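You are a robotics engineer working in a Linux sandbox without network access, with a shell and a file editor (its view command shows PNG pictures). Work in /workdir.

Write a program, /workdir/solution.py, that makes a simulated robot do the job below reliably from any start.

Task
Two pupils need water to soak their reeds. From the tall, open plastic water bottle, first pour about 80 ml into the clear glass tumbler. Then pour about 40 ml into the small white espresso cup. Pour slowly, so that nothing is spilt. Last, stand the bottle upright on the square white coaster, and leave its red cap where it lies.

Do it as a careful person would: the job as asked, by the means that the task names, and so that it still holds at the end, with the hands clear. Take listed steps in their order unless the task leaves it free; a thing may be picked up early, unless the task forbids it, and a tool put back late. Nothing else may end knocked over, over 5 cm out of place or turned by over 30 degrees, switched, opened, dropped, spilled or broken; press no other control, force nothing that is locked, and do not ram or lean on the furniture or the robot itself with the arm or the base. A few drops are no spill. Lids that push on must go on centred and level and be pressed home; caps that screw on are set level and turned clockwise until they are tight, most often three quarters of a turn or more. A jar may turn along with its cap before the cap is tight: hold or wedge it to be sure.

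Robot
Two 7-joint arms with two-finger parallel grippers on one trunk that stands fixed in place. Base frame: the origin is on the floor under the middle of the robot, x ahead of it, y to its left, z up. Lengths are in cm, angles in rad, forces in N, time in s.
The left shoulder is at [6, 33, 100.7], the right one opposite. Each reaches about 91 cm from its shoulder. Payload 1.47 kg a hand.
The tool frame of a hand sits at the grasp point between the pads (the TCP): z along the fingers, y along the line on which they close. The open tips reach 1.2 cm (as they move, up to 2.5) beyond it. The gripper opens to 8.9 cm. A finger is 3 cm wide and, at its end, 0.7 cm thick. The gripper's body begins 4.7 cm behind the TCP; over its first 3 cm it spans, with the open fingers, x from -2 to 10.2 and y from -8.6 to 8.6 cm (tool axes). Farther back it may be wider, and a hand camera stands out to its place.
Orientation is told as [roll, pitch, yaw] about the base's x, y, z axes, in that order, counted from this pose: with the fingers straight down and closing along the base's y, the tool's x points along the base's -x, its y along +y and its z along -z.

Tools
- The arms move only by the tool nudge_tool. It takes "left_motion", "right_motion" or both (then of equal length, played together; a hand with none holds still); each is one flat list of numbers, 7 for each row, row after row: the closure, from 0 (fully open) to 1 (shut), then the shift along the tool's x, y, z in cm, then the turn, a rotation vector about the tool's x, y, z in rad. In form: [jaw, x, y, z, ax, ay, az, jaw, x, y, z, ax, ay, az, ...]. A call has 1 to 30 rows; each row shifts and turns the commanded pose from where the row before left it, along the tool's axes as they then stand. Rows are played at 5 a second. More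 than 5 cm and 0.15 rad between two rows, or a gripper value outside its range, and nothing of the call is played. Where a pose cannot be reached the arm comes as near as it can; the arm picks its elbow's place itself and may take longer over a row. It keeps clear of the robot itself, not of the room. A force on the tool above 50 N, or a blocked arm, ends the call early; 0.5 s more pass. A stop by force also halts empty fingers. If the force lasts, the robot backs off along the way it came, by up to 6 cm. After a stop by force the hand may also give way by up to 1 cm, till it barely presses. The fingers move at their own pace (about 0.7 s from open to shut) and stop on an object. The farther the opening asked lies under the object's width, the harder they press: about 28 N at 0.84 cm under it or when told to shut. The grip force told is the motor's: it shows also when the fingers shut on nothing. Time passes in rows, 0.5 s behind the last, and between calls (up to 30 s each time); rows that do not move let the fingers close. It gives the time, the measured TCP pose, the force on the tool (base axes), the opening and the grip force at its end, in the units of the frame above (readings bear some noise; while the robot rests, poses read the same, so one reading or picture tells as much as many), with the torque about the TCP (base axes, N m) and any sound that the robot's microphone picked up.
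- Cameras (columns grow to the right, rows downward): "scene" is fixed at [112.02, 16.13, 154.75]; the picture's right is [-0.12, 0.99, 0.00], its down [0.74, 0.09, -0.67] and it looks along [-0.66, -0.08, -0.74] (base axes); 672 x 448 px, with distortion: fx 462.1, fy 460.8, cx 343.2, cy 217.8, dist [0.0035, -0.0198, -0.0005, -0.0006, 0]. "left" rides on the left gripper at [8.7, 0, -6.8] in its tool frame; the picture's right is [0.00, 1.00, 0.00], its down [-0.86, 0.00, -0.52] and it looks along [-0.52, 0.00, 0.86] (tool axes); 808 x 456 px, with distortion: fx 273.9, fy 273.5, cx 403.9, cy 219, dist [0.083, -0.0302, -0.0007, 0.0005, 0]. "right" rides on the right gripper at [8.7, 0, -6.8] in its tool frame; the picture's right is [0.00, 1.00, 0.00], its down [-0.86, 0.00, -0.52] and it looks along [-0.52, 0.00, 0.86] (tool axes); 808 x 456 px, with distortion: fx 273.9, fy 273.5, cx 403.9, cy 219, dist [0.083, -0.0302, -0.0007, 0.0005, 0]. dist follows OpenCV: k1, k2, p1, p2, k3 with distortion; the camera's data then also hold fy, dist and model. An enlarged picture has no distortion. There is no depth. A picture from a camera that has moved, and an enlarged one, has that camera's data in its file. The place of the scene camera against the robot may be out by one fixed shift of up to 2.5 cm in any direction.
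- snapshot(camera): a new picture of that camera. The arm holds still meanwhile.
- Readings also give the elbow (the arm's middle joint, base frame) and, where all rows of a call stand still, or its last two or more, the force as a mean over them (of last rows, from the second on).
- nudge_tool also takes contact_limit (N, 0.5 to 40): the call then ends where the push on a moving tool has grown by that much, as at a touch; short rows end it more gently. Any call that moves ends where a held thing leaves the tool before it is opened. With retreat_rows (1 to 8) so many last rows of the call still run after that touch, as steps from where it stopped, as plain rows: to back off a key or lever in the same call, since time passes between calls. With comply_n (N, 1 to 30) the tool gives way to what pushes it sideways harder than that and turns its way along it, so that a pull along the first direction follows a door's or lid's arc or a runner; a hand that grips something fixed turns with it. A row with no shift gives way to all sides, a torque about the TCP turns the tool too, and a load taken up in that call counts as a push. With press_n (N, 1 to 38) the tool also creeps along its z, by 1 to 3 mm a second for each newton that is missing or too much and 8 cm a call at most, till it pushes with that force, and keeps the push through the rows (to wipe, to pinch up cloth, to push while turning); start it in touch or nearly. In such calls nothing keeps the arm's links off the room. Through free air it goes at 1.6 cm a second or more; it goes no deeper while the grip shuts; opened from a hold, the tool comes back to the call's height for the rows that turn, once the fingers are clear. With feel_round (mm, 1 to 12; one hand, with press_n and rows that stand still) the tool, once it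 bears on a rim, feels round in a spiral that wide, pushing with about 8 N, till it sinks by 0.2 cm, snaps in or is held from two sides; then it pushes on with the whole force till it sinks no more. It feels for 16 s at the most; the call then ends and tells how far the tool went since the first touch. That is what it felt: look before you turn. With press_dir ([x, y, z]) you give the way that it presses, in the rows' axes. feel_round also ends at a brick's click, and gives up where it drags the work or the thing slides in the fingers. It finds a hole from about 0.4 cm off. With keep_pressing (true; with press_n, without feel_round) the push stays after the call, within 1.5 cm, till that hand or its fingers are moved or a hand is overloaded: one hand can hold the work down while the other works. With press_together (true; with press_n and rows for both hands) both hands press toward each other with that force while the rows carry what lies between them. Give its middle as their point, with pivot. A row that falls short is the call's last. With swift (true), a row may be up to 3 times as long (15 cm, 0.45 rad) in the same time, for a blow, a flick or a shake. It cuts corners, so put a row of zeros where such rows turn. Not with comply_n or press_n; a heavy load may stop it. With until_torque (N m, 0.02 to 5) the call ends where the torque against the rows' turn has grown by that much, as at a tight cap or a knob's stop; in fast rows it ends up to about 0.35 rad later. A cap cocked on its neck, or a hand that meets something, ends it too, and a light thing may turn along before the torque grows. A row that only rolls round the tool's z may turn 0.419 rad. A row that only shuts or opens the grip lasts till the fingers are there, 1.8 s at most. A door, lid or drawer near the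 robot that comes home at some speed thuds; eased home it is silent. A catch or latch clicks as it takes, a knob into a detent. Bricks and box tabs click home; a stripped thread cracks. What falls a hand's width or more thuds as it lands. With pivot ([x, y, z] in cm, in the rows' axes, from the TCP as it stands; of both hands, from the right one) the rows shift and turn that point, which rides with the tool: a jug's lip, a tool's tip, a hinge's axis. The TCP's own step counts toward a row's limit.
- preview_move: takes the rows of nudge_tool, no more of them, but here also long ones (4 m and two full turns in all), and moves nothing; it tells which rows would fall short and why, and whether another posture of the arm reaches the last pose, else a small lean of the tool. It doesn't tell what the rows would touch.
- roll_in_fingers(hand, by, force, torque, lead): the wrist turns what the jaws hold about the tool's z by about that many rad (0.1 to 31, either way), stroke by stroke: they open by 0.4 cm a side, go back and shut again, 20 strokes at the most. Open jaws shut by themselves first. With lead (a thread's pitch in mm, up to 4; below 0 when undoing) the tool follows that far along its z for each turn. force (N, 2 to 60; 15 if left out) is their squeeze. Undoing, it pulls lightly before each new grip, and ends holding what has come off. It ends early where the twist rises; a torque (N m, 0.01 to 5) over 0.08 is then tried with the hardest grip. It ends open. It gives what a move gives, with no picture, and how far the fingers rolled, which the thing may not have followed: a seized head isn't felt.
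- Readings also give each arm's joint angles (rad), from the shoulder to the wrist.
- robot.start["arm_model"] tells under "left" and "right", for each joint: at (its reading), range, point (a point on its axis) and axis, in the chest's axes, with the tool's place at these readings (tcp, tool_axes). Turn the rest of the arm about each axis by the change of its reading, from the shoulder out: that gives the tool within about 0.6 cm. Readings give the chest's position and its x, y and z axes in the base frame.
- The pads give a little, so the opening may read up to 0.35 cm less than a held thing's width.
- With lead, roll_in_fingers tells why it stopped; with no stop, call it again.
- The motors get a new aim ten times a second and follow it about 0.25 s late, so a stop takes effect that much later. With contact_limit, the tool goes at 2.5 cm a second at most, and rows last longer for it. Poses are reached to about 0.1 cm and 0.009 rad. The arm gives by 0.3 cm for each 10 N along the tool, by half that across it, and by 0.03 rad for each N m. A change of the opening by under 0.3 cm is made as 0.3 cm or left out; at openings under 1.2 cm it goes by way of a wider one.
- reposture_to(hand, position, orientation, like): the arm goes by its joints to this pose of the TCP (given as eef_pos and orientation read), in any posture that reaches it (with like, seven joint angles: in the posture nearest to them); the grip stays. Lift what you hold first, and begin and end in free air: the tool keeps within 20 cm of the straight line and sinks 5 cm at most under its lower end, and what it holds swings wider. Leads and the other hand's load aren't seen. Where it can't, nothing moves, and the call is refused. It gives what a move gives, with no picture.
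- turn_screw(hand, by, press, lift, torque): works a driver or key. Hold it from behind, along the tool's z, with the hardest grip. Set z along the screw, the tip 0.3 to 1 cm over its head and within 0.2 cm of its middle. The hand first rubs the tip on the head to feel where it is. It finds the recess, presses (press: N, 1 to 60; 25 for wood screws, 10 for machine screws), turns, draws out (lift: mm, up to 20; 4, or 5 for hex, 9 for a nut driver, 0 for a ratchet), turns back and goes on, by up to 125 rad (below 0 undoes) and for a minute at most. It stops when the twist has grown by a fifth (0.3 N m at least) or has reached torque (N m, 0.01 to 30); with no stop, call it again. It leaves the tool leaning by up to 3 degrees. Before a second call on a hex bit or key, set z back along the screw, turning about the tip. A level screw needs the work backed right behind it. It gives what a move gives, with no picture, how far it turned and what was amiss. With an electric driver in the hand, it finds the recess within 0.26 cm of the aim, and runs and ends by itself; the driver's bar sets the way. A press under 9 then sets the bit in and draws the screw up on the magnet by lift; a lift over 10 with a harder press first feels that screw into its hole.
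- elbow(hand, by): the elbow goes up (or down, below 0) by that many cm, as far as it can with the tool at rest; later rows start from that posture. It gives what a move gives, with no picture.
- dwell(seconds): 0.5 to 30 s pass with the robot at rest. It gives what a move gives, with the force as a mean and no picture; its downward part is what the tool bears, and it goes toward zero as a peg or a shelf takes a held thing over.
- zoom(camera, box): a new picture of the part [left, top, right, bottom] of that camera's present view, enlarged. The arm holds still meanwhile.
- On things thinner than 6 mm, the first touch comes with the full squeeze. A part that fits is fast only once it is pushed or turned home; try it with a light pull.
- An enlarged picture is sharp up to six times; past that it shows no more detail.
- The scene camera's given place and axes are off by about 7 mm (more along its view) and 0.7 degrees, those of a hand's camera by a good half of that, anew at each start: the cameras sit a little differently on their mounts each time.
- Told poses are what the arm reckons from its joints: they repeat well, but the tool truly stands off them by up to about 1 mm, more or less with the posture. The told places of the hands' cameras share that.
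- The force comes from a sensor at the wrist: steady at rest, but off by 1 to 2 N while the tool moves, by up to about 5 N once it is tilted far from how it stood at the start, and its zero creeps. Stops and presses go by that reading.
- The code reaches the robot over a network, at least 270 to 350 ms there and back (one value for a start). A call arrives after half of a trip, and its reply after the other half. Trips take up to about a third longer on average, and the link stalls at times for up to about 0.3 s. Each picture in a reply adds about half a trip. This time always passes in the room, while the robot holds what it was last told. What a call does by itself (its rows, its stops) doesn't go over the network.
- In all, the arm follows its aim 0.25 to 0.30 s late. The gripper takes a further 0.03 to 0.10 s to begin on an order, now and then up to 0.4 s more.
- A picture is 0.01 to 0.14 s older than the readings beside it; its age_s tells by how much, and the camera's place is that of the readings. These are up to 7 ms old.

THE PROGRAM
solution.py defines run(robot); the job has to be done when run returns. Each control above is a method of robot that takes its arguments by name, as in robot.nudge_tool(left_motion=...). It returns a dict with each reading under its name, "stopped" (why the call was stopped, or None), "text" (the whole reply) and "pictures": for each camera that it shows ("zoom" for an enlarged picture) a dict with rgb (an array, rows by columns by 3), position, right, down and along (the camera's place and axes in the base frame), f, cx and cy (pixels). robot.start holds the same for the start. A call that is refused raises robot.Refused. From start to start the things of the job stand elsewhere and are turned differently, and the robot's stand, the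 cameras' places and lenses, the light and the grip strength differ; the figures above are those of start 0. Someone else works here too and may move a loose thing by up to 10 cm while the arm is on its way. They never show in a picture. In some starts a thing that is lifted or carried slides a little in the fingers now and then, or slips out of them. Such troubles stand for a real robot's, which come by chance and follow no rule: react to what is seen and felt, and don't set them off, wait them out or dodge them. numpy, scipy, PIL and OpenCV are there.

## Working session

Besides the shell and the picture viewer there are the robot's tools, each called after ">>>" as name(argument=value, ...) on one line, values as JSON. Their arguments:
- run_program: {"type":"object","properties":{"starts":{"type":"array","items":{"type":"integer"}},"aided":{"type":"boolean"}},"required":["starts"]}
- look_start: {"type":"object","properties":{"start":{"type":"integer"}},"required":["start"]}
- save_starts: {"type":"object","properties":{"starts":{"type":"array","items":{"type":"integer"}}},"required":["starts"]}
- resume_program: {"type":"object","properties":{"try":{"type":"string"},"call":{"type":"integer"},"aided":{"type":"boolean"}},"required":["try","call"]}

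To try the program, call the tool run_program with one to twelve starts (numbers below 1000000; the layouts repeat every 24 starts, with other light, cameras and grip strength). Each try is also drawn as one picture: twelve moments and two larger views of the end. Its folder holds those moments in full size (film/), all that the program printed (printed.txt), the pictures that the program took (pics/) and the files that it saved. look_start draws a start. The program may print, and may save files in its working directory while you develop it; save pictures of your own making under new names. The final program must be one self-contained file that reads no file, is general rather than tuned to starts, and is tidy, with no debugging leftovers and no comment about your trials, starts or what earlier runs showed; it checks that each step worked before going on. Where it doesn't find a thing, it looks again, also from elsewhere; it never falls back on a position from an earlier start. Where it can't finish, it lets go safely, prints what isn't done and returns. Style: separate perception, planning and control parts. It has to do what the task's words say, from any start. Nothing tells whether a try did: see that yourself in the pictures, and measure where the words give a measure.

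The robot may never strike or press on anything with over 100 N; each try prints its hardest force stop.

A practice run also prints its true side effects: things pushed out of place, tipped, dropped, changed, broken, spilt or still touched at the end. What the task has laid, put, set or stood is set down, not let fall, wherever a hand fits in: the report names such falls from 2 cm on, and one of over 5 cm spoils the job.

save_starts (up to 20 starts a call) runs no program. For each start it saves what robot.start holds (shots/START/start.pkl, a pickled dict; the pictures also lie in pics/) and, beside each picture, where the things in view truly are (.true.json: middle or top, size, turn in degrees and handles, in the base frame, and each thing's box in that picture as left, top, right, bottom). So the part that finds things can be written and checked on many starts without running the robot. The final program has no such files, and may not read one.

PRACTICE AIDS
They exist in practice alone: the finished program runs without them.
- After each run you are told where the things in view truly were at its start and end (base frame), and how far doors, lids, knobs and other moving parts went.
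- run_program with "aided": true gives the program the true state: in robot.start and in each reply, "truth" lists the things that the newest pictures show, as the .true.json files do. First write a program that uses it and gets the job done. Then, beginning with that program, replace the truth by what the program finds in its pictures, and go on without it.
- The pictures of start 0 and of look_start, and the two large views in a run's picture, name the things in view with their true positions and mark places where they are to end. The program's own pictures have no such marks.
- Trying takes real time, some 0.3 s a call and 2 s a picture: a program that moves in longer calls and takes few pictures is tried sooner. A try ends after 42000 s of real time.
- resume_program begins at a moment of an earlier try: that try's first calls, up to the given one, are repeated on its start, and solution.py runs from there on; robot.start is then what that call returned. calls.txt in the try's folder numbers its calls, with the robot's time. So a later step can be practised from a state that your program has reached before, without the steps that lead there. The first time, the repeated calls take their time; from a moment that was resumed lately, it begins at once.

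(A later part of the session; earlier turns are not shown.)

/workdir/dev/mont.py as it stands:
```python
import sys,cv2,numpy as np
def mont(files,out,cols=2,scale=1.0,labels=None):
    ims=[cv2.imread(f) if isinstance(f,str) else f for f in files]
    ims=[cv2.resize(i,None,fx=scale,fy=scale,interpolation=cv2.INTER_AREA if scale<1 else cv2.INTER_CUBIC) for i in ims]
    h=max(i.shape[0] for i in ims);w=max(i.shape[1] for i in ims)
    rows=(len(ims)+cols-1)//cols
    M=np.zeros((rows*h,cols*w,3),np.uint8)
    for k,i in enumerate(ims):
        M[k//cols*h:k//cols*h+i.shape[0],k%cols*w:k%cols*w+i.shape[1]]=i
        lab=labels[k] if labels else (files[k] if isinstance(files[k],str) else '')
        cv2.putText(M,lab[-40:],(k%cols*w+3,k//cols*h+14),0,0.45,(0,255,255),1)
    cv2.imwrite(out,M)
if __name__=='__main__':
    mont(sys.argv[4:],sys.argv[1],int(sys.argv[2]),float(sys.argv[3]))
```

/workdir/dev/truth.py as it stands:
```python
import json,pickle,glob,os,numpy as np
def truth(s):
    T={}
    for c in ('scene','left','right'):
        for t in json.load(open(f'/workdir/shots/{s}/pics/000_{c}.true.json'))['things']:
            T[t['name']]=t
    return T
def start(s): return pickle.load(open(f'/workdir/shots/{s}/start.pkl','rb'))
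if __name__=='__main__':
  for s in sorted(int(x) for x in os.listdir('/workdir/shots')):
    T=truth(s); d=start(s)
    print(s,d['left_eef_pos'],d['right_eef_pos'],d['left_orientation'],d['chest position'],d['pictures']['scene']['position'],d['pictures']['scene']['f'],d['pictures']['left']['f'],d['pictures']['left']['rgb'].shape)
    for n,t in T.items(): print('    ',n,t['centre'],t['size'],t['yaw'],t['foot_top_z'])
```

View /workdir/dev/m1.png

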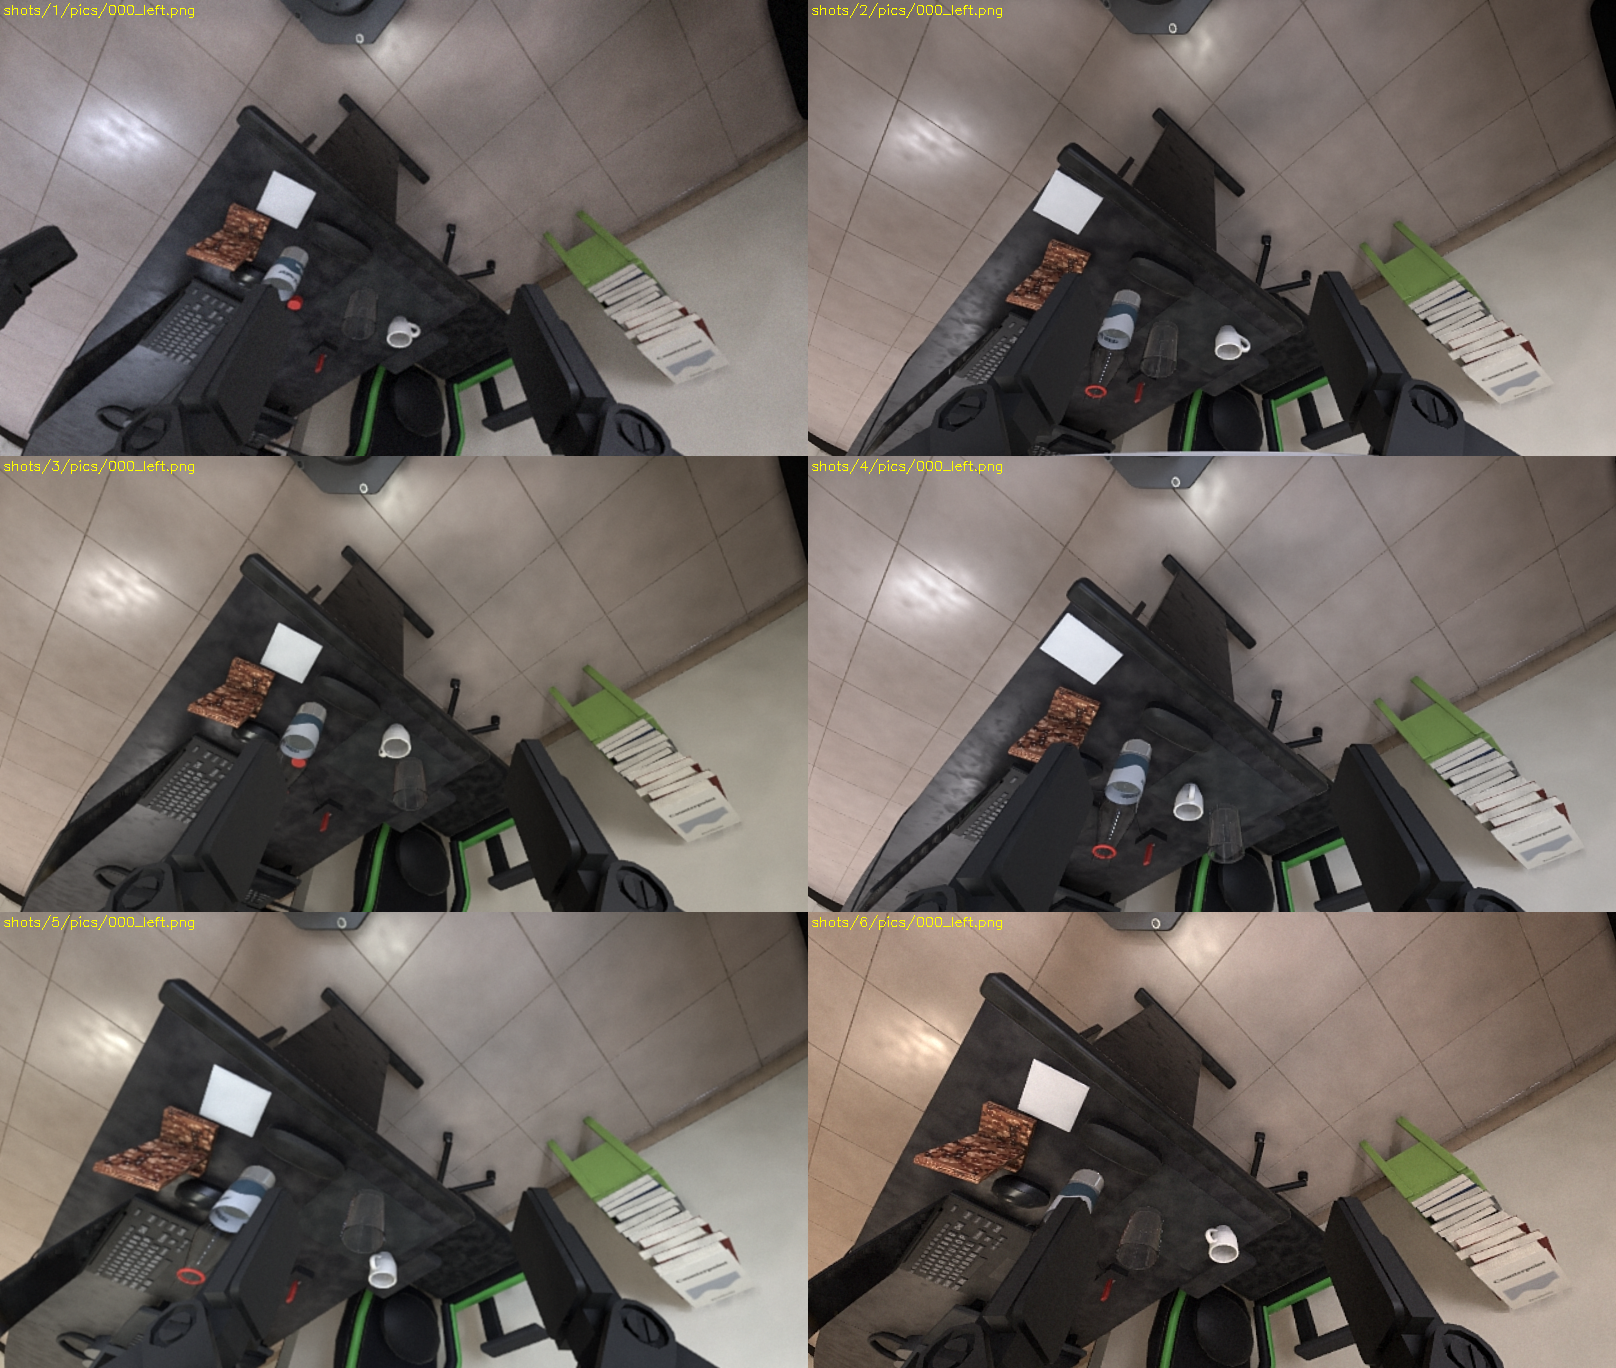

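```bash
cd /workdir; cat > dev/lib0.py <<'E'
import numpy as np, cv2, pickle, time
from scipy.spatial.transform import Rotation as Rot
DOWN = np.diag([-1.0, 1.0, -1.0])
UP = np.array([0, 0, 1.0])
def rv(v): return Rot.from_rotvec(np.asarray(v,float)).as_matrix()
def unit(v): return np.asarray(v,float)/np.linalg.norm(v)
def pose(r,h): return np.array(r[h+'_eef_pos'],float), Rot.from_euler('xyz',r[h+'_orientation']).as_matrix()@DOWN
def rpy(R): return Rot.from_matrix(R@DOWN.T).as_euler('xyz')
def side(az,pitch):
    z=np.array([np.cos(az)*np.cos(pitch),np.sin(az)*np.cos(pitch),-np.sin(pitch)])
    y=np.array([np.sin(az),-np.cos(az),0]); return np.column_stack([np.cross(y,z),y,z])
class Arm:
    def __init__(s,st,h):
        m=st['arm_model'][h]; o=np.array(st['chest position']); A=np.array(st['chest axes']).T
        s.at=np.array(m['at']); s.rng=np.array(m['range']); s.pt=np.array(m['point'])@A.T+o
        s.ax=np.array(m['axis'])@A.T; s.ax/=np.linalg.norm(s.ax,axis=1)[:,None]; s.tcp=A@np.array(m['tcp'])+o; s.R=A@np.array(m['tool_axes']).T
    def fk(s,q):
        R=np.eye(3);t=np.zeros(3);P=[];X=[]
        for i in range(7):
            P.append(R@s.pt[i]+t);X.append(R@s.ax[i])
            Ri=cv2.Rodrigues(s.ax[i]*(q[i]-s.at[i]))[0]
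            t=R@(s.pt[i]-Ri@s.pt[i])+t;R=R@Ri
        return R@s.tcp+t,R@s.R,np.array(P),np.array(X)
    def ik(s,p,R,q0,n=60):
        q=np.array(q0,float)
        for k in range(n):
            pp,RR,P,X=s.fk(q)
            e=np.r_[(p-pp)/25,cv2.Rodrigues(R@RR.T)[0].ravel()]
            if np.linalg.norm(e)<1e-3: break
            J=np.vstack([np.cross(X,pp-P).T/25,X.T])
            d=J.T@np.linalg.solve(J@J.T+2e-3*np.eye(6),e)
            q=np.clip(q+d*min(1,0.4/np.abs(d).max()),s.rng[:,0]+.03,s.rng[:,1]-.03)
        return q,np.linalg.norm(e)
def rows_between(poses,jaw,step=3.0,turn=0.1):
    rows=[]
    for (p0,R0),(p1,R1) in zip(poses[:-1],poses[1:]):
        w=Rot.from_matrix(R0.T@R1).as_rotvec()
        n=max(1,int(np.ceil(max(np.linalg.norm(p1-p0)/step,np.linalg.norm(w)/turn)-1e-9)))
        for k in range(n):
            R=R0@rv(w*k/n)
            rows.append([jaw,*(R.T@(p1-p0)/n),*(w/n)])
    return rows
class Bot:
    def __init__(s,robot): s.r=robot; s.last=robot.start; s.jaw={'left':0.,'right':0.}; s.log=[]; s.pics={}
    def call(s,name,**k):
        r=getattr(s.r,name)(**k)
        if 'left_eef_pos' in r: s.last=r
        s.log.append((name,k,{a:b for a,b in r.items() if a not in('pictures',)}))
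        if r.get('stopped'): print('STOPPED',name,r['stopped'])
        return r
    def pose(s,h): return pose(s.last,h)
    def play(s,h,rows,**k):
        for i in range(0,len(rows),30):
            r=s.call('nudge_tool',**{h+'_motion':[float(x) for row in rows[i:i+30] for x in row]},**k)
            if r['stopped']: break
        return r
    def move(s,h,poses,step=3.0,turn=0.1,**k):
        r=s.play(h,rows_between([s.pose(h)]+poses,s.jaw[h],step,turn),**k)
        p,R=s.pose(h)
        print('move',h,'t',r['time_s'],'err',np.round(p-poses[-1][0],2),np.round(Rot.from_matrix(R@poses[-1][1].T).as_rotvec(),4),'q',r[h+'_joint angles'],'F',r[h+'_contact_force'],r[h+'_wrist_torque'])
        return r
    def grip(s,h,j,n=1):
        s.jaw[h]=j; return s.play(h,[[j,0,0,0,0,0,0]]*n)
    def snap(s,c,name):
        r=s.call('snapshot',camera=c); s.pics[name]=r['pictures'][c]; return s.pics[name]
    def zoom(s,c,cam,P,half,name):
        uv=project(cam,P); d=(np.array(P)-cam['position'])@cam['along']; r=cam['f']*half/d
        H,W=cam['rgb'].shape[:2]
        box=[int(max(0,uv[0]-r)),int(max(0,uv[1]-r)),int(min(W,uv[0]+r)),int(min(H,uv[1]+r))]
        try: x=s.call('zoom',camera=c,box=box)
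        except s.r.Refused as e: print('refused',e); return
        s.pics[name]=x['pictures']['zoom']; return x
    def save(s):
        pickle.dump(s.log,open('log.pkl','wb'))
        for n,p in s.pics.items(): cv2.imwrite('my_'+n+'.png',p['rgb'][...,::-1])
        pickle.dump({n:{a:b for a,b in p.items() if a!='rgb'} for n,p in s.pics.items()},open('cams.pkl','wb'))
def project(c,P):
    d=np.asarray(P,float)-c['position']; z=d@c['along']; x=d@c['right']/z; y=d@c['down']/z
    if c.get('dist') is not None:
        k1,k2,p1,p2,k3=c['dist']; r2=x*x+y*y; g=1+k1*r2+k2*r2*r2
        x,y=x*g+2*p1*x*y+p2*(r2+2*x*x),y*g+p1*(r2+2*y*y)+2*p2*x*y
    return np.stack([c['f']*x+c['cx'],c.get('fy',c['f'])*y+c['cy']],-1)
def look_pose(eye,target,tilt=np.arctan2(.519,.8548),extra=0.25):
    d=np.asarray(target,float)-eye; az=np.arctan2(d[1],d[0]); el=np.arctan2(-d[2],np.hypot(d[0],d[1]))
    R=side(az,el-tilt+extra); return eye-R@np.array([8.7,0,-6.8]),R
E
cat > dev/t1.py <<'E'
from lib0 import *
from truth import *
np.set_printoptions(precision=2,suppress=True,linewidth=150)
st=start(0);A=Arm(st,'left')
for name,p,az,pi in [('grasp',[64,3,87],-45,15),('grasp',[64,3,87],-30,15),('grasp',[64,3,87],-60,15),('grasp',[80,-1.5,87],-40,15),('place',[47,0,87],-40,15),('place',[47,0,87],-40,0),('far',[90,25,88],-6,25)]:
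    q,e=A.ik(np.array(p,float),side(np.radians(az),np.radians(pi)),[0.5,0.5,0,1.2,0,-0.7,0])
    print(name,p,az,pi,q,round(e,4),A.fk(q)[2][3],A.fk(q)[2][4])
A=Arm(st,'right')
for eye,t in [([70,-8,108],[82,18,80]),([65,-10,105],[82,18,80]),([72,-5,102],[82,18,80])]:
    p,R=look_pose(np.array(eye,float),t); q,e=A.ik(p,R,[0.5,0.5,0,1.2,0,-0.7,0]);print(p,q,e,A.fk(q)[2][4])
E
cd dev; python3 t1.py
```

```text
grasp [64, 3, 87] -45 15 [ 0.29  0.82 -0.04  2.03 -0.58 -1.08  0.19] 0.0 [ 30.02  25.95 116.8 ] [46.77 22.23 86.16]
grasp [64, 3, 87] -30 15 [ 0.45  0.79 -0.01  2.13 -0.09 -1.09  0.03] 0.0 [ 27.96  22.34 117.73] [41.77 16.11 86.04]
grasp [64, 3, 87] -60 15 [ 0.17  0.92 -0.05  1.77 -1.05 -1.09  0.42] 0.0001 [ 32.18  28.81 114.22] [53.86 26.75 86.67]
grasp [80, -1.5, 87] -40 15 [ 0.22  1.21  0.09  1.17 -0.75 -0.62  0.43] 0.0003 [ 34.48  26.25 106.09] [62.4  17.41 86.71]
place [47, 0, 87] -40 15 [ 0.59  0.65  0.08  2.57 -0.04 -1.39 -0.05] 0.0 [ 24.07  20.51 120.79] [26.98 16.3  86.05]
place [47, 0, 87] -40 0 [ 0.46  0.93  0.21  2.41 -0.12 -1.63 -0.19] 0.1646 [ 29.33  20.3  114.12] [27.06 14.9  79.49]
far [90, 25, 88] -6 25 [ 0.11  1.1  -0.08  1.21 -0.19 -0.32  0.22] 0.0001 [ 34.39  30.37 109.23] [64.81 29.35 91.71]
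[70.85 -6.16 97.15] [ 0.06  1.01 -0.02  0.9  -1.91 -1.    1.45] 0.00015523233023112876 [ 68.35 -29.59 107.72]
[66.73 -7.15 94.47] [ 0.05  0.75 -0.02  1.67 -1.37 -0.94  0.77] 0.00011692776548631186 [ 58.24 -31.29  97.94]
[73.04 -2.6  91.27] [ 0.17  1.36 -0.34  0.47 -1.58 -1.08  1.52] 0.013317270784123154 [ 70.49 -26.44 101.  ]
```

```bash
cd /workdir; cat > dev/p1.py <<'E'
def run(robot):
    b=Bot(robot); st=robot.start
    try:
        T={t['name']:t for t in st['truth']}
        print(st['truth'])
        sc=st['pictures']['scene']
        B=np.array(T['water bottle']['centre']);G=np.array(T['tumbler']['centre']);C=np.array(T['espresso cup']['centre'])
        x=b.zoom('scene',sc,B,12,'zb'); print(x['text'], x['pictures']['zoom']['rgb'].shape, {a:c for a,c in x['pictures']['zoom'].items() if a!='rgb'})
        b.zoom('scene',sc,C,7,'zc')
        for i in range(3):
            r=b.call('dwell',seconds=[1,3,10][i]); print(r['text'])
        L=Arm(st,'left')
        R=side(np.radians(-45),np.radians(15)); g=np.array([B[0],B[1],86.5])
        pre=g-R[:,2]*14+UP*8
        q,e=L.ik(pre,R,[0.5,0.5,0,1.2,0,-0.7,0])
        b.move('right',[(np.array([38,-40,117.]),b.pose('right')[1])])
        r=b.call('reposture_to',hand='left',position=list(pre+UP*12),orientation=list(rpy(R)),like=list(q)); print(r['text'])
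        r=b.move('left',[(g-R[:,2]*14-UP*2,R)]); print(r['text'],r['pictures'].keys())
        c=b.snap('left','pre'); b.zoom('left',c,B,14,'zb2')
        b.snap('scene','s0')
        r=b.call('dwell',seconds=3); print(r['text'])
        b.move('left',[(g,R)])
        r=b.call('dwell',seconds=3); print(r['text'])
        b.snap('left','at')
        for j in (0.25,0.30,0.34,0.38):
            r=b.grip('left',j); print(j,r['left_opening'],r['left_gripper_force'],r['left_contact_force'])
        b.move('left',[(g+UP*8,R)],step=1)
        for i in range(6):
            r=b.call('dwell',seconds=[1,3,10,30,30,3][i]); print(r['text'] if i==0 else (r['time_s'],r['left_contact_force'],r['left_wrist_torque']))
        print(r)
        c=b.snap('left','held'); print(b.last.get('truth'))
        b.snap('scene','s1')
    finally:
        b.save()
E
cat dev/lib0.py dev/p1.py > solution.py
```

```text
(no output)
```

>>> run_program(starts=[0], aided=true)

```text
start 0: the program ran to its end; ended at 130 s after 28 calls; force stops 0; side effects: water bottle is still touched; picture: runs/002_start0/film.png
truly, at the start (base frame, cm): water bottle middle [64.2, 3.0, 85.6], turned 117.0 degrees; tumbler middle [85.3, 23.5, 79.9], turned 139.0 degrees; espresso cup middle [68.3, 16.8, 78.1], turned 133.0 degrees; coaster middle [46.7, 0.7, 75.1], turned 57.0 degrees; cork phone stand middle [53.7, -9.2, 81.6], turned 60.0 degrees; glasses case middle [55.5, 11.0, 76.8], turned 53.0 degrees
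truly, at the end (base frame, cm): water bottle middle [64.2, 3.0, 93.6], turned 118.0 degrees; tumbler middle [85.3, 23.5, 79.9], turned 139.0 degrees; espresso cup middle [68.3, 16.8, 78.1], turned 133.0 degrees; coaster middle [46.7, 0.7, 75.1], turned 57.0 degrees; glasses case middle [55.5, 11.0, 76.8], turned 53.0 degrees; bottle cap middle [75.0, -2.8, 75.8], turned 45.0 degrees; cork phone stand middle [53.7, -9.2, 81.6], turned 60.0 degrees; computer mouse middle [66.5, -10.6, 76.8], turned 145.0 degrees; usb hub cord middle [82.0, -4.6, 75.3]; mouse mat middle [77.1, 19.1, 75.1], turned 45.0 degrees; black laptop end key middle [75.7, -18.3, 76.7], slid to -0.0 (shut 0.0, open 0.2); black laptop send key middle [74.3, -19.7, 76.7], slid to -0.0 (shut 0.0, open 0.2); black laptop backup key middle [72.9, -21.1, 76.7], slid to -0.0 (shut 0.0, open 0.2); black laptop right key middle [78.9, -18.7, 76.7], slid to -0.0 (shut 0.0, open 0.2); black laptop print key middle [71.6, -22.5, 76.7], slid to -0.0 (shut 0.0, open 0.2); black laptop power button middle [69.7, -24.3, 76.7], slid to -0.0 (shut 0.0, open 0.2)
truly, parts that move: black laptop end key slides from 0 (shut) to 2 (open) mm: -0 at the start, -0 to -0 on the way, -0 at the end; black laptop send key slides from 0 (shut) to 2 (open) mm: -0 at the start, -0 to -0 on the way, -0 at the end; black laptop backup key slides from 0 (shut) to 2 (open) mm: -0 at the start, -0 to -0 on the way, -0 at the end; black laptop print key slides from 0 (shut) to 2 (open) mm: -0 at the start, -0 to -0 on the way, -0 at the end; black laptop right key slides from 0 (shut) to 2 (open) mm: -0 at the start, -0 to -0 on the way, -0 at the end; black laptop power button slides from 0 (shut) to 2 (open) mm: -0 at the start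, -0 to -0 on the way, -0 at the end
me': 'water bottle', 'centre': [64.2, 3.0, 93.6], 'size': [6.2, 6.2, 21.3], 'yaw': 118.0, 'tilt': 0, 'foot_top_z': [82.9, 104.2]}, {'name': 'tumbler', 'centre': [85.3, 23.5, 79.9], 'size': [8.0, 7.8, 9.2], 'yaw': 139.0, 'tilt': 0, 'foot_top_z': [75.3, 84.5]}, {'name': 'espresso cup', 'centre': [68.3, 16.8, 78.1], 'size': [8.4, 6.0, 5.6], 'yaw': 133.0, 'tilt': 0, 'foot_top_z': [75.3, 80.9], 'handles': [[65.7, 19.6, 79.0]]}, {'name': 'coaster', 'centre': [46.7, 0.7, 75.1], 'size': [8.5, 10.0, 0.3], 'yaw': 57.0, 'tilt': 0, 'foot_top_z': [75.0, 75.3]}, {'name': 'glasses case', 'centre': [55.5, 11.0, 76.8], 'size': [15.0, 6.0, 3.6], 'yaw': 53.0, 'tilt': 0, 'foot_top_z': [75.0, 78.6]}, {'name': 'bottle cap', 'centre': [75.0, -2.8, 75.8], 'size': [3.3, 3.3, 1.6], 'yaw': 45.0, 'tilt': 0, 'foot_top_z': [75.0, 76.6]}, {'name': 'cork phone stand', 'centre': [53.7, -9.2, 81.6], 'size': [7.5, 11.0, 13.2], 'yaw': 60.0, 'tilt': 0, 'foot_top_z': [75.0, 88.2]}, {'name': 'computer mouse', 'centre': [66.5, -10.6, 76.8], 'size': [6.0, 10.2, 3.6], 'yaw': 145.0, 'tilt': 0, 'foot_top_z': [75.0, 78.6]}, {'name': 'usb hub cord', 'centre': [82.0, -4.6, 75.3], 'corners': [[75.4, -10.1, 75.3], [76.1, -13.2, 75.9], [92.9, -0.4, 75.8], [92.9, -0.4, 75.8]], 'top_z': 75.9}, {'name': 'mouse mat', 'centre': [77.1, 19.1, 75.1], 'size': [26.0, 22.0, 0.3], 'yaw': 45.0, 'tilt': 0, 'foot_top_z': [75.0, 75.3]}, {'name': 'black laptop end key', 'centre': [75.7, -18.3, 76.7], 'handles': [[75.7, -18.3, 76.9]], 'moves': 'slides', 'axis': [0.0, 0.0, -1.0], 'now': -0.0, 'shut_open': [0.0, 0.2]}, {'name': 'black laptop send key', 'centre': [74.3, -19.7, 76.7], 'handles': [[74.3, -19.7, 76.9]], 'moves': 'slides', 'axis': [0.0, 0.0, -1.0], 'now': -0.0, 'shut_open': [0.0, 0.2]}, {'name':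 'black laptop backup key', 'centre': [72.9, -21.1, 76.7], 'handles': [[72.9, -21.1, 76.9]], 'moves': 'slides', 'axis': [0.0, 0.0, -1.0], 'now': -0.0, 'shut_open': [0.0, 0.2]}, {'name': 'black laptop right key', 'centre': [78.9, -18.7, 76.7], 'handles': [[78.9, -18.7, 76.9]], 'moves': 'slides', 'axis': [0.0, 0.0, -1.0], 'now': -0.0, 'shut_open': [0.0, 0.2]}, {'name': 'black laptop print key', 'centre': [71.6, -22.5, 76.7], 'handles': [[71.6, -22.5, 76.9]], 'moves': 'slides', 'axis': [0.0, 0.0, -1.0], 'now': -0.0, 'shut_open': [0.0, 0.2]}, {'name': 'black laptop power button', 'centre': [69.7, -24.3, 76.7], 'handles': [[69.7, -24.3, 76.9]], 'moves': 'slides', 'axis': [0.0, 0.0, -1.0], 'now': -0.0, 'shut_open': [0.0, 0.2]}]
```

```bash
cd /workdir; ls runs/002_start0 runs/002_start0/pics; cut -c1-330 runs/002_start0/printed.txt | grep -v -E '^(right_|chest|left_elbow|left_open|left_grip)' | head -110
```

```text
runs/002_start0:
calls.txt
cams.pkl
film
film.png
log.pkl
my_at.png
my_held.png
my_pre.png
my_s0.png
my_s1.png
my_zb.png
my_zb2.png
my_zc.png
pics
printed.txt
solution.py

runs/002_start0/pics:
000_left.json
000_left.png
000_right.json
000_right.png
000_scene.json
000_scene.png
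001_zoom.json
001_zoom.png
002_zoom.json
002_zoom.png
012_left.json
012_left.png
013_zoom.json
013_zoom.png
014_scene.json
014_scene.png
019_left.json
019_left.png
037_left.json
037_left.png
038_scene.json
038_scene.png
[{'name': 'water bottle', 'centre': [64.2, 3.0, 85.6], 'size': [6.2, 6.2, 21.3], 'yaw': 117.0, 'tilt': 0, 'foot_top_z': [75.0, 96.3]}, {'name': 'tumbler', 'centre': [85.3, 23.5, 79.9], 'size': [8.0, 7.8, 9.2], 'yaw': 139.0, 'tilt': 0, 'foot_top_z': [75.3, 84.5]}, {'name': 'espresso cup', 'centre': [68.3, 16.8, 78.1], 'size': [8.
3.38 times; it has an f, cx and cy of its own (448, 672, 3) {'position': array([112.02,  16.13, 154.75]), 'right': array([-0.1187,  0.9929,  0.    ]), 'down': array([ 0.7384,  0.0883, -0.6686]), 'along': array([-0.6639, -0.0794, -0.7436]), 'f': 1563.7, 'cx': 475.1, 'cy': 43.2, 'age_s': 0.029}
time_s: 2.8
left_eef_pos: [35.07, 17.44, 115.79]
left_orientation: [0.0, 0.0, 0.0]
left_contact_force: [-0.1, 0.0, 0.0]
left_mean force: [0.09, 0.09, 0.07]
left_wrist_torque: [0.01, 0.0, 0.0]
left_joint angles: [1.203, -0.531, -0.471, 1.913, -0.234, 1.707, -2.386]
time_s: 6.7
left_eef_pos: [35.07, 17.43, 115.79]
left_orientation: [0.0, 0.0, 0.0]
left_contact_force: [-0.2, 0.1, -0.1]
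left_mean force: [0.1, 0.08, 0.06]
left_wrist_torque: [-0.01, -0.03, 0.0]
left_joint angles: [1.203, -0.531, -0.471, 1.913, -0.234, 1.707, -2.386]
time_s: 17.5
left_eef_pos: [35.07, 17.43, 115.79]
left_orientation: [0.0, 0.0, 0.0]
left_contact_force: [0.3, 0.3, 0.0]
left_mean force: [0.17, 0.05, 0.08]
left_wrist_torque: [-0.04, 0.05, 0.0]
left_joint angles: [1.203, -0.531, -0.471, 1.913, -0.234, 1.707, -2.386]
move right t 20.4 err [0.08 0.04 0.03] [ 0.001 -0.002  0.002] q [0.794, -0.613, -0.621, 1.857, -0.349, 1.789, -2.957] F [-0.3, 0.2, -0.4] [-0.03, -0.05, 0.0]
time_s: 25.0
left_eef_pos: [54.62, 12.57, 110.09]
left_orientation: [0.009, 1.311, 2.363]
left_contact_force: [0.2, 0.0, 0.5]
left_wrist_torque: [0.04, 0.07, -0.01]
left_joint angles: [0.199, -0.014, -0.229, 2.382, -1.176, -0.866, 0.731]
move left t 27.5 err [ 0.01  0.07 -0.04] [-0.0014 -0.0014 -0.0012] q [0.208, 0.649, -0.147, 2.454, -0.719, -1.337, 0.098] F [0.3, -0.8, 0.2] [0.06, 0.06, 0.05]
time_s: 27.5
left_eef_pos: [54.65, 12.63, 88.08]
left_orientation: [0.0, 1.311, 2.355]
left_contact_force: [0.3, -0.8, 0.2]
left_wrist_torque: [0.06, 0.06, 0.05]
left_joint angles: [0.208, 0.649, -0.147, 2.454, -0.719, -1.337, 0.098]
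left joints allow a turn about the tool's z of: [3.665, -5.411]
time_s: 33.0
left_eef_pos: [54.65, 12.66, 88.12]
left_orientation: [0.0, 1.311, 2.356]
left_contact_force: [0.3, -0.3, 0.7]
left_mean force: [0.32, -0.45, 0.74]
left_wrist_torque: [0.08, 0.1, 0.0]
left_joint angles: [0.208, 0.648, -0.148, 2.456, -0.719, -1.335, 0.099]
move left t 34.9 err [ 0.06 -0.12  0.02] [0.0054 0.0002 0.0053] q [0.307, 0.838, -0.051, 2.018, -0.572, -1.079, 0.188] F [0.3, -0.3, 0.4] [0.04, 0.07, 0.01]
time_s: 38.7
left_eef_pos: [64.21, 2.92, 86.53]
left_orientation: [-0.016, 1.305, 2.346]
left_contact_force: [0.3, 0.0, 0.6]
left_mean force: [0.31, -0.02, 0.41]
left_wrist_torque: [0.05, 0.08, -0.04]
left_joint angles: [0.309, 0.836, -0.051, 2.021, -0.571, -1.079, 0.188]
0.25 6.68 0.0 [0.4, -0.1, 0.4]
0.3 6.2 0.1 [0.3, 0.0, 0.3]
0.34 5.8 8.0 [0.5, 0.2, 1.1]
0.38 5.72 5.4 [0.5, 0.3, 0.6]
move left t 46.7 err [-0.01  0.03  0.02] [ 0.0048  0.0022 -0.0034] q [0.274, 0.614, -0.038, 2.086, -0.67, -0.949, 0.297] F [0.5, -0.5, -2.4] [0.04, 0.05, 0.0]
time_s: 48.5
left_eef_pos: [64.2, 3.03, 94.48]
left_orientation: [-0.009, 1.306, 2.344]
left_contact_force: [0.3, -0.5, -2.4]
left_mean force: [0.49, -0.51, -2.45]
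left_wrist_torque: [0.03, 0.04, 0.01]
left_joint angles: [0.274, 0.614, -0.038, 2.084, -0.67, -0.951, 0.295]
(52.4, [0.6, -0.5, -2.5], [0.03, 0.04, -0.01])
(63.3, [0.4, -0.6, -2.8], [0.0, 0.01, 0.01])
(94.1, [0.7, -0.7, -2.6], [0.03, 0.04, -0.01])
(125.0, [0.6, -0.6, -2.6], [0.03, 0.05, 0.0])
(128.8, [0.4, -0.6, -2.6], [0.02, 0.03, 0.01])
{'stopped': None, 'text': 'time_s: 128.8\nleft_eef_pos: [64.2, 3.02, 94.48]\nleft_orientation: [-0.009, 1.306, 2.344]\nleft_contact_force: [0.4, -0.6, -2.6]\nleft_mean force: [0.51, -0.63, -2.6]\nleft_wrist_torque: [0.02, 0.03, 0.01]\nleft_opening: 5.72\nleft_gripper_force: 5.6\nleft_joint angles: [0.274, 0.614, -0.038, 2.084, -
[{'name': 'water bottle', 'centre': [64.2, 3.0, 93.6], 'size': [6.2, 6.2, 21.3], 'yaw': 118.0, 'tilt': 0, 'foot_top_z': [82.9, 104.2]}, {'name': 'tumbler', 'centre': [85.3, 23.5, 79.9], 'size': [8.0, 7.8, 9.2], 'yaw': 139.0, 'tilt': 0, 'foot_top_z': [75.3, 84.5]}, {'name': 'espresso cup', 'centre': [68.3, 16.8, 78.1], 'size': [8
```

View /workdir/runs/002_start0/film.png

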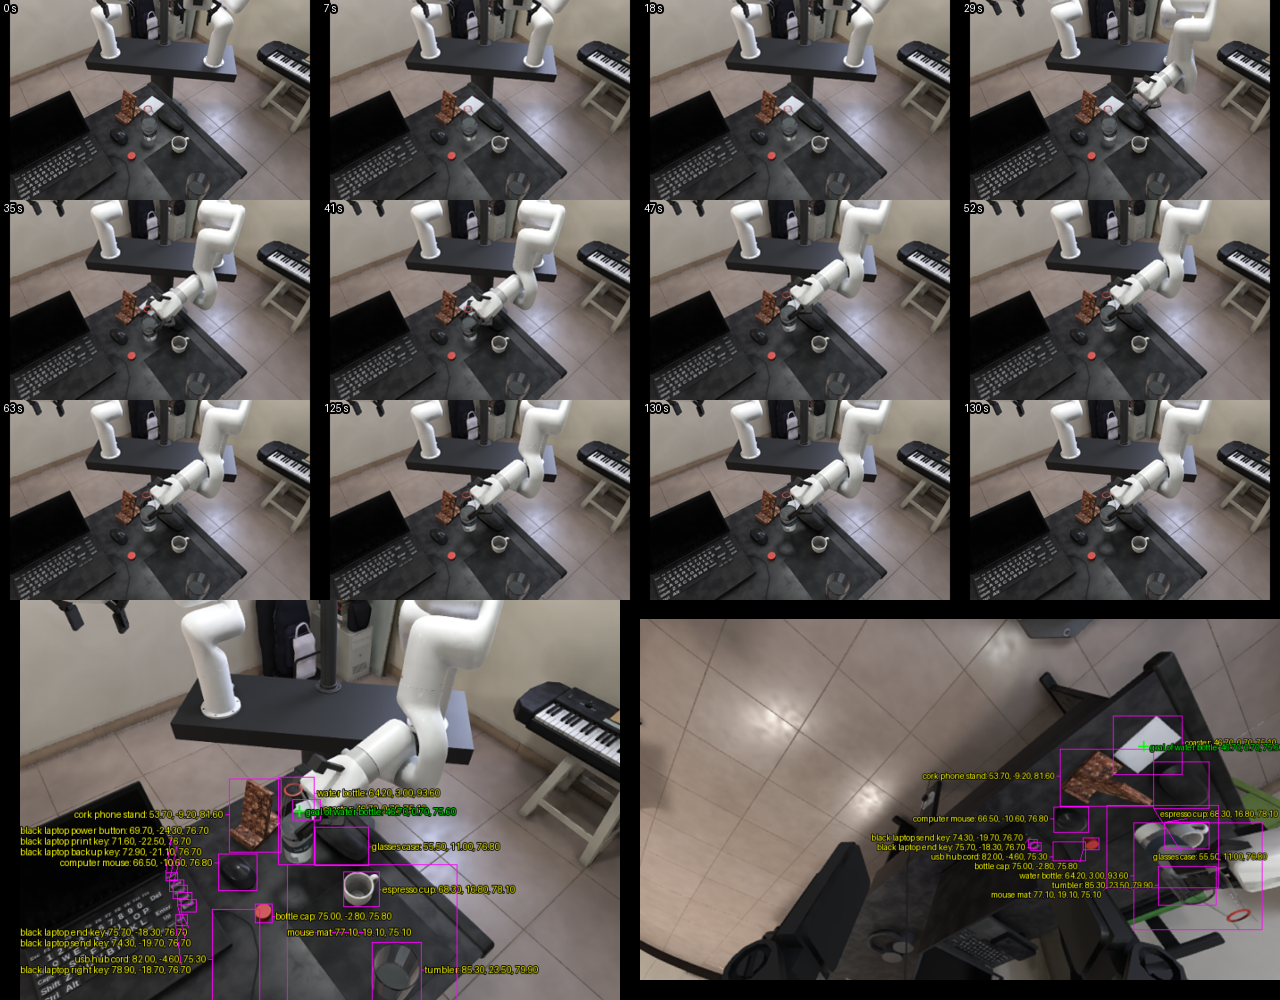

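```bash
cd /workdir; R=runs/002_start0; python3 dev/mont.py dev/m1.png 2 1 $R/my_{zb,zc,pre,zb2,at,held}.png; python3 -c "
import pickle
for n,k,r in pickle.load(open('$R/log.pkl','rb')):
    print(n,r.get('time_s'),r.get('left_mean force'),r.get('right_mean force'),r.get('left_opening'),r.get('left_gripper_force'), list(r.keys()) if n in ('zoom','snapshot') else '')
"; cat $R/calls.txt | cut -c1-100 | head -12
```

```text
zoom None None None None None ['stopped', 'text', '3.38 times; it has an f, cx and cy of its own', 'truth']
zoom None None None None None ['stopped', 'text', '5.96 times; it has an f, cx and cy of its own', 'truth']
dwell 2.8 [0.09, 0.09, 0.07] [0.02, 0.04, -0.03] 8.88 0.0 
dwell 6.7 [0.1, 0.08, 0.06] [-0.01, 0.0, -0.02] 8.88 0.1 
dwell 17.5 [0.17, 0.05, 0.08] [0.0, -0.01, 0.02] 8.88 0.1 
nudge_tool 20.4 None None 8.88 0.1 
reposture_to 25.0 None None 8.88 0.1 
nudge_tool 27.5 None None 8.88 0.0 
snapshot None None None None None ['stopped', 'text', 'taken', 'truth']
zoom None None None None None ['stopped', 'text', '1.36 times; it has an f, cx and cy of its own', 'truth']
snapshot None None None None None ['stopped', 'text', 'taken', 'truth']
dwell 33.0 [0.32, -0.45, 0.74] [-0.32, 0.15, 0.1] 8.88 0.0 
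nudge_tool 34.9 None None 8.88 0.0 
dwell 38.7 [0.31, -0.02, 0.41] [-0.23, -0.07, 0.02] 8.88 0.0 
snapshot None None None None None ['stopped', 'text', 'taken', 'truth']
nudge_tool 40.8 [0.29, -0.01, 0.4] [-0.18, -0.07, -0.04] 6.68 0.0 
nudge_tool 41.8 [0.3, 0.01, 0.4] [-0.2, -0.08, -0.05] 6.2 0.1 
nudge_tool 42.9 [0.44, 0.14, 0.43] [-0.21, -0.07, -0.04] 5.8 8.0 
nudge_tool 44.2 [0.28, 0.11, 0.6] [-0.17, -0.1, -0.01] 5.72 5.4 
nudge_tool 46.7 None None 5.72 5.0 
dwell 48.5 [0.49, -0.51, -2.45] [-0.1, -0.05, -0.01] 5.72 5.0 
dwell 52.4 [0.46, -0.57, -2.43] [-0.14, -0.06, 0.0] 5.72 5.3 
dwell 63.3 [0.44, -0.6, -2.46] [-0.2, -0.06, -0.02] 5.72 5.7 
dwell 94.1 [0.43, -0.58, -2.51] [-0.37, -0.07, 0.09] 5.72 5.0 
dwell 125.0 [0.48, -0.64, -2.64] [-0.34, -0.09, 0.1] 5.72 4.9 
dwell 128.8 [0.51, -0.63, -2.6] [-0.15, -0.05, 0.09] 5.72 5.6 
snapshot None None None None None ['stopped', 'text', 'taken', 'truth']
snapshot None None None None None ['stopped', 'text', 'taken', 'truth']
1 0.2 s zoom
2 0.8 s zoom
3 2.8 s dwell
4 6.7 s dwell
5 17.5 s dwell
6 20.4 s nudge_tool
7 25.0 s reposture_to
8 27.5 s nudge_tool
9 27.9 s snapshot
10 28.4 s zoom
11 28.9 s snapshot
12 33.0 s dwell
```

View /workdir/dev/m1.png

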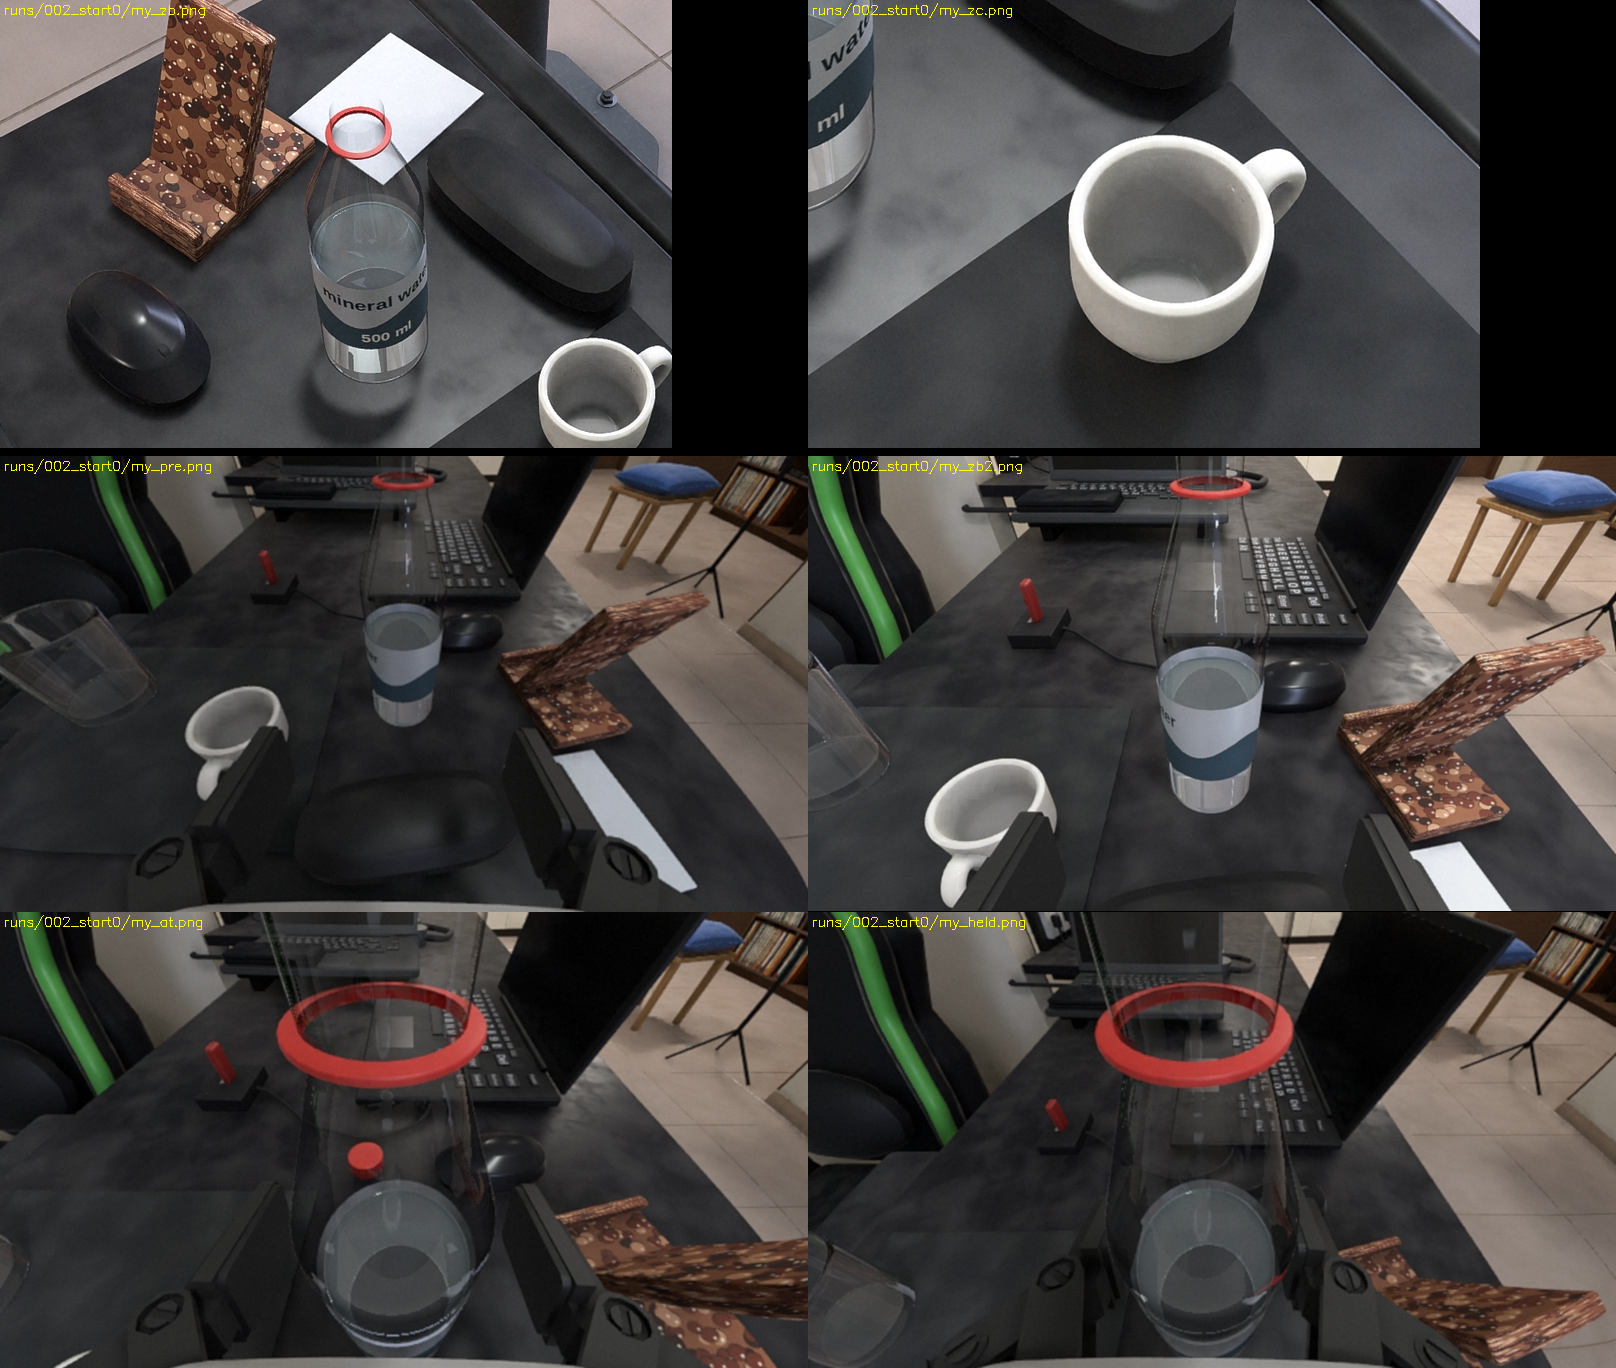

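```bash
cd /workdir; cat > dev/p2.py <<'E'
def run(robot):
    b=Bot(robot); st=robot.start; D=np.radians
    try:
        T={t['name']:t for t in st['truth']}
        sc=st['pictures']['scene']
        B=np.array(T['water bottle']['centre']);G=np.array(T['tumbler']['centre']);C=np.array(T['espresso cup']['centre'])
        L=Arm(st,'left');RA=Arm(st,'right')
        R=side(D(-45),D(15)); g=np.array([B[0],B[1],86.5])
        pre=g-R[:,2]*14+UP*8
        q,e=L.ik(pre,R,[0.5,0.5,0,1.2,0,-0.7,0])
        b.move('right',[(np.array([38,-40,117.]),b.pose('right')[1])])
        p,Rr=look_pose(np.array([52,-22,115.]),[64,10,110],extra=0.3); qr,e=RA.ik(p,Rr,[0.2,0.3,0,1.8,0,-0.7,0]); print(qr,e)
        r=b.call('reposture_to',hand='right',position=list(p),orientation=list(rpy(Rr)),like=list(qr))
        r=b.call('reposture_to',hand='left',position=list(pre+UP*12),orientation=list(rpy(R)),like=list(q))
        r=b.move('left',[(g-R[:,2]*14-UP*2,R),(g,R)])
        b.move('left',[(g,R)])
        b.grip('left',0.3)
        for j in (0.36,0.42):
            r=b.grip('left',j); print(j,r['left_opening'],r['left_gripper_force'],r['left_contact_force'])
        p0,R0=b.pose('left')
        Rb=rv([0,0,D(-45)]); Tr=Rb.T@R0; Tp=Rb.T@(p0-np.array([B[0],B[1],75.0]))
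        b.move('left',[(g+UP*8,R),(np.array([64,10,111.]),R)],step=1.5)
        r=b.call('dwell',seconds=2); print(r['left_eef_pos'],r['left_mean force'])
        c=b.snap('right','r0'); x=b.zoom('right',c,[64,10,110],12,'r0z'); print([t for t in x['truth'] if 'water' in t['name']])
        b.zoom('right',c,[64,10,116],6,'r0top');b.zoom('right',c,[64,10,104],6,'r0bot')
        c=b.snap('left','l0'); b.zoom('left',c,[64,10,108],4,'l0z')
        def pourpose(lip,al,th,ps):
            A=rv([0,0,al])@rv([0,th,0]); foot=lip-A@np.array([1.4,0,21.3]); A=A@rv([0,0,ps])
            return foot+A@Tp,A@Tr
        al,ps=D(-80),D(70); lip=np.array([G[0],G[1]+1,87.0])
        b.move('left',[pourpose(lip+UP*18+[-5,5,0],al,0,ps)],step=1.5,turn=0.05)
        p,Rr=look_pose(np.array([66,-8,104.]),G+UP*3,extra=0.25)
        b.move('right',[(p,Rr)])
        r=b.call('dwell',seconds=2); print('upright',r['left_mean force'])
        b.move('left',[pourpose(lip+(UP*18+[-5,5,0])*(1-t/70)**1.3,al,D(t),ps) for t in range(5,71,5)],turn=0.03)
        c=b.snap('right','r1')
        for t in range(70,85):
            r=b.move('left',[pourpose(lip,al,D(t),ps)],turn=0.006)
            out=[]
            for i in range(4):
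                r=b.call('dwell',seconds=1); out.append(r['left_mean force'][2])
            print('TILT',t,np.degrees(np.arccos((b.pose('left')[1]@Tr.T)[2,2])).round(2),out)
            if t%2==0:
                b.zoom('right',c,G+UP*3,10,'rt%d'%t); b.snap('left','lt%d'%t)
        b.snap('scene','s1')
        b.move('left',[pourpose(lip+(UP*18+[-5,5,0])*(1-t/70)**1.3,al,D(t),ps) for t in range(70,-1,-5)],turn=0.03)
        r=b.call('dwell',seconds=2); print('upright',r['left_mean force'])
        b.zoom('right',c,G,7,'rend'); b.zoom('scene',sc,G,7,'send')
        c=b.snap('left','l1'); b.zoom('left',c,b.pose('left')[0]-UP*3,4,'l1z')
    finally:
        b.save()
E
cat dev/lib0.py dev/p2.py > solution.py
```

```text
(no output)
```

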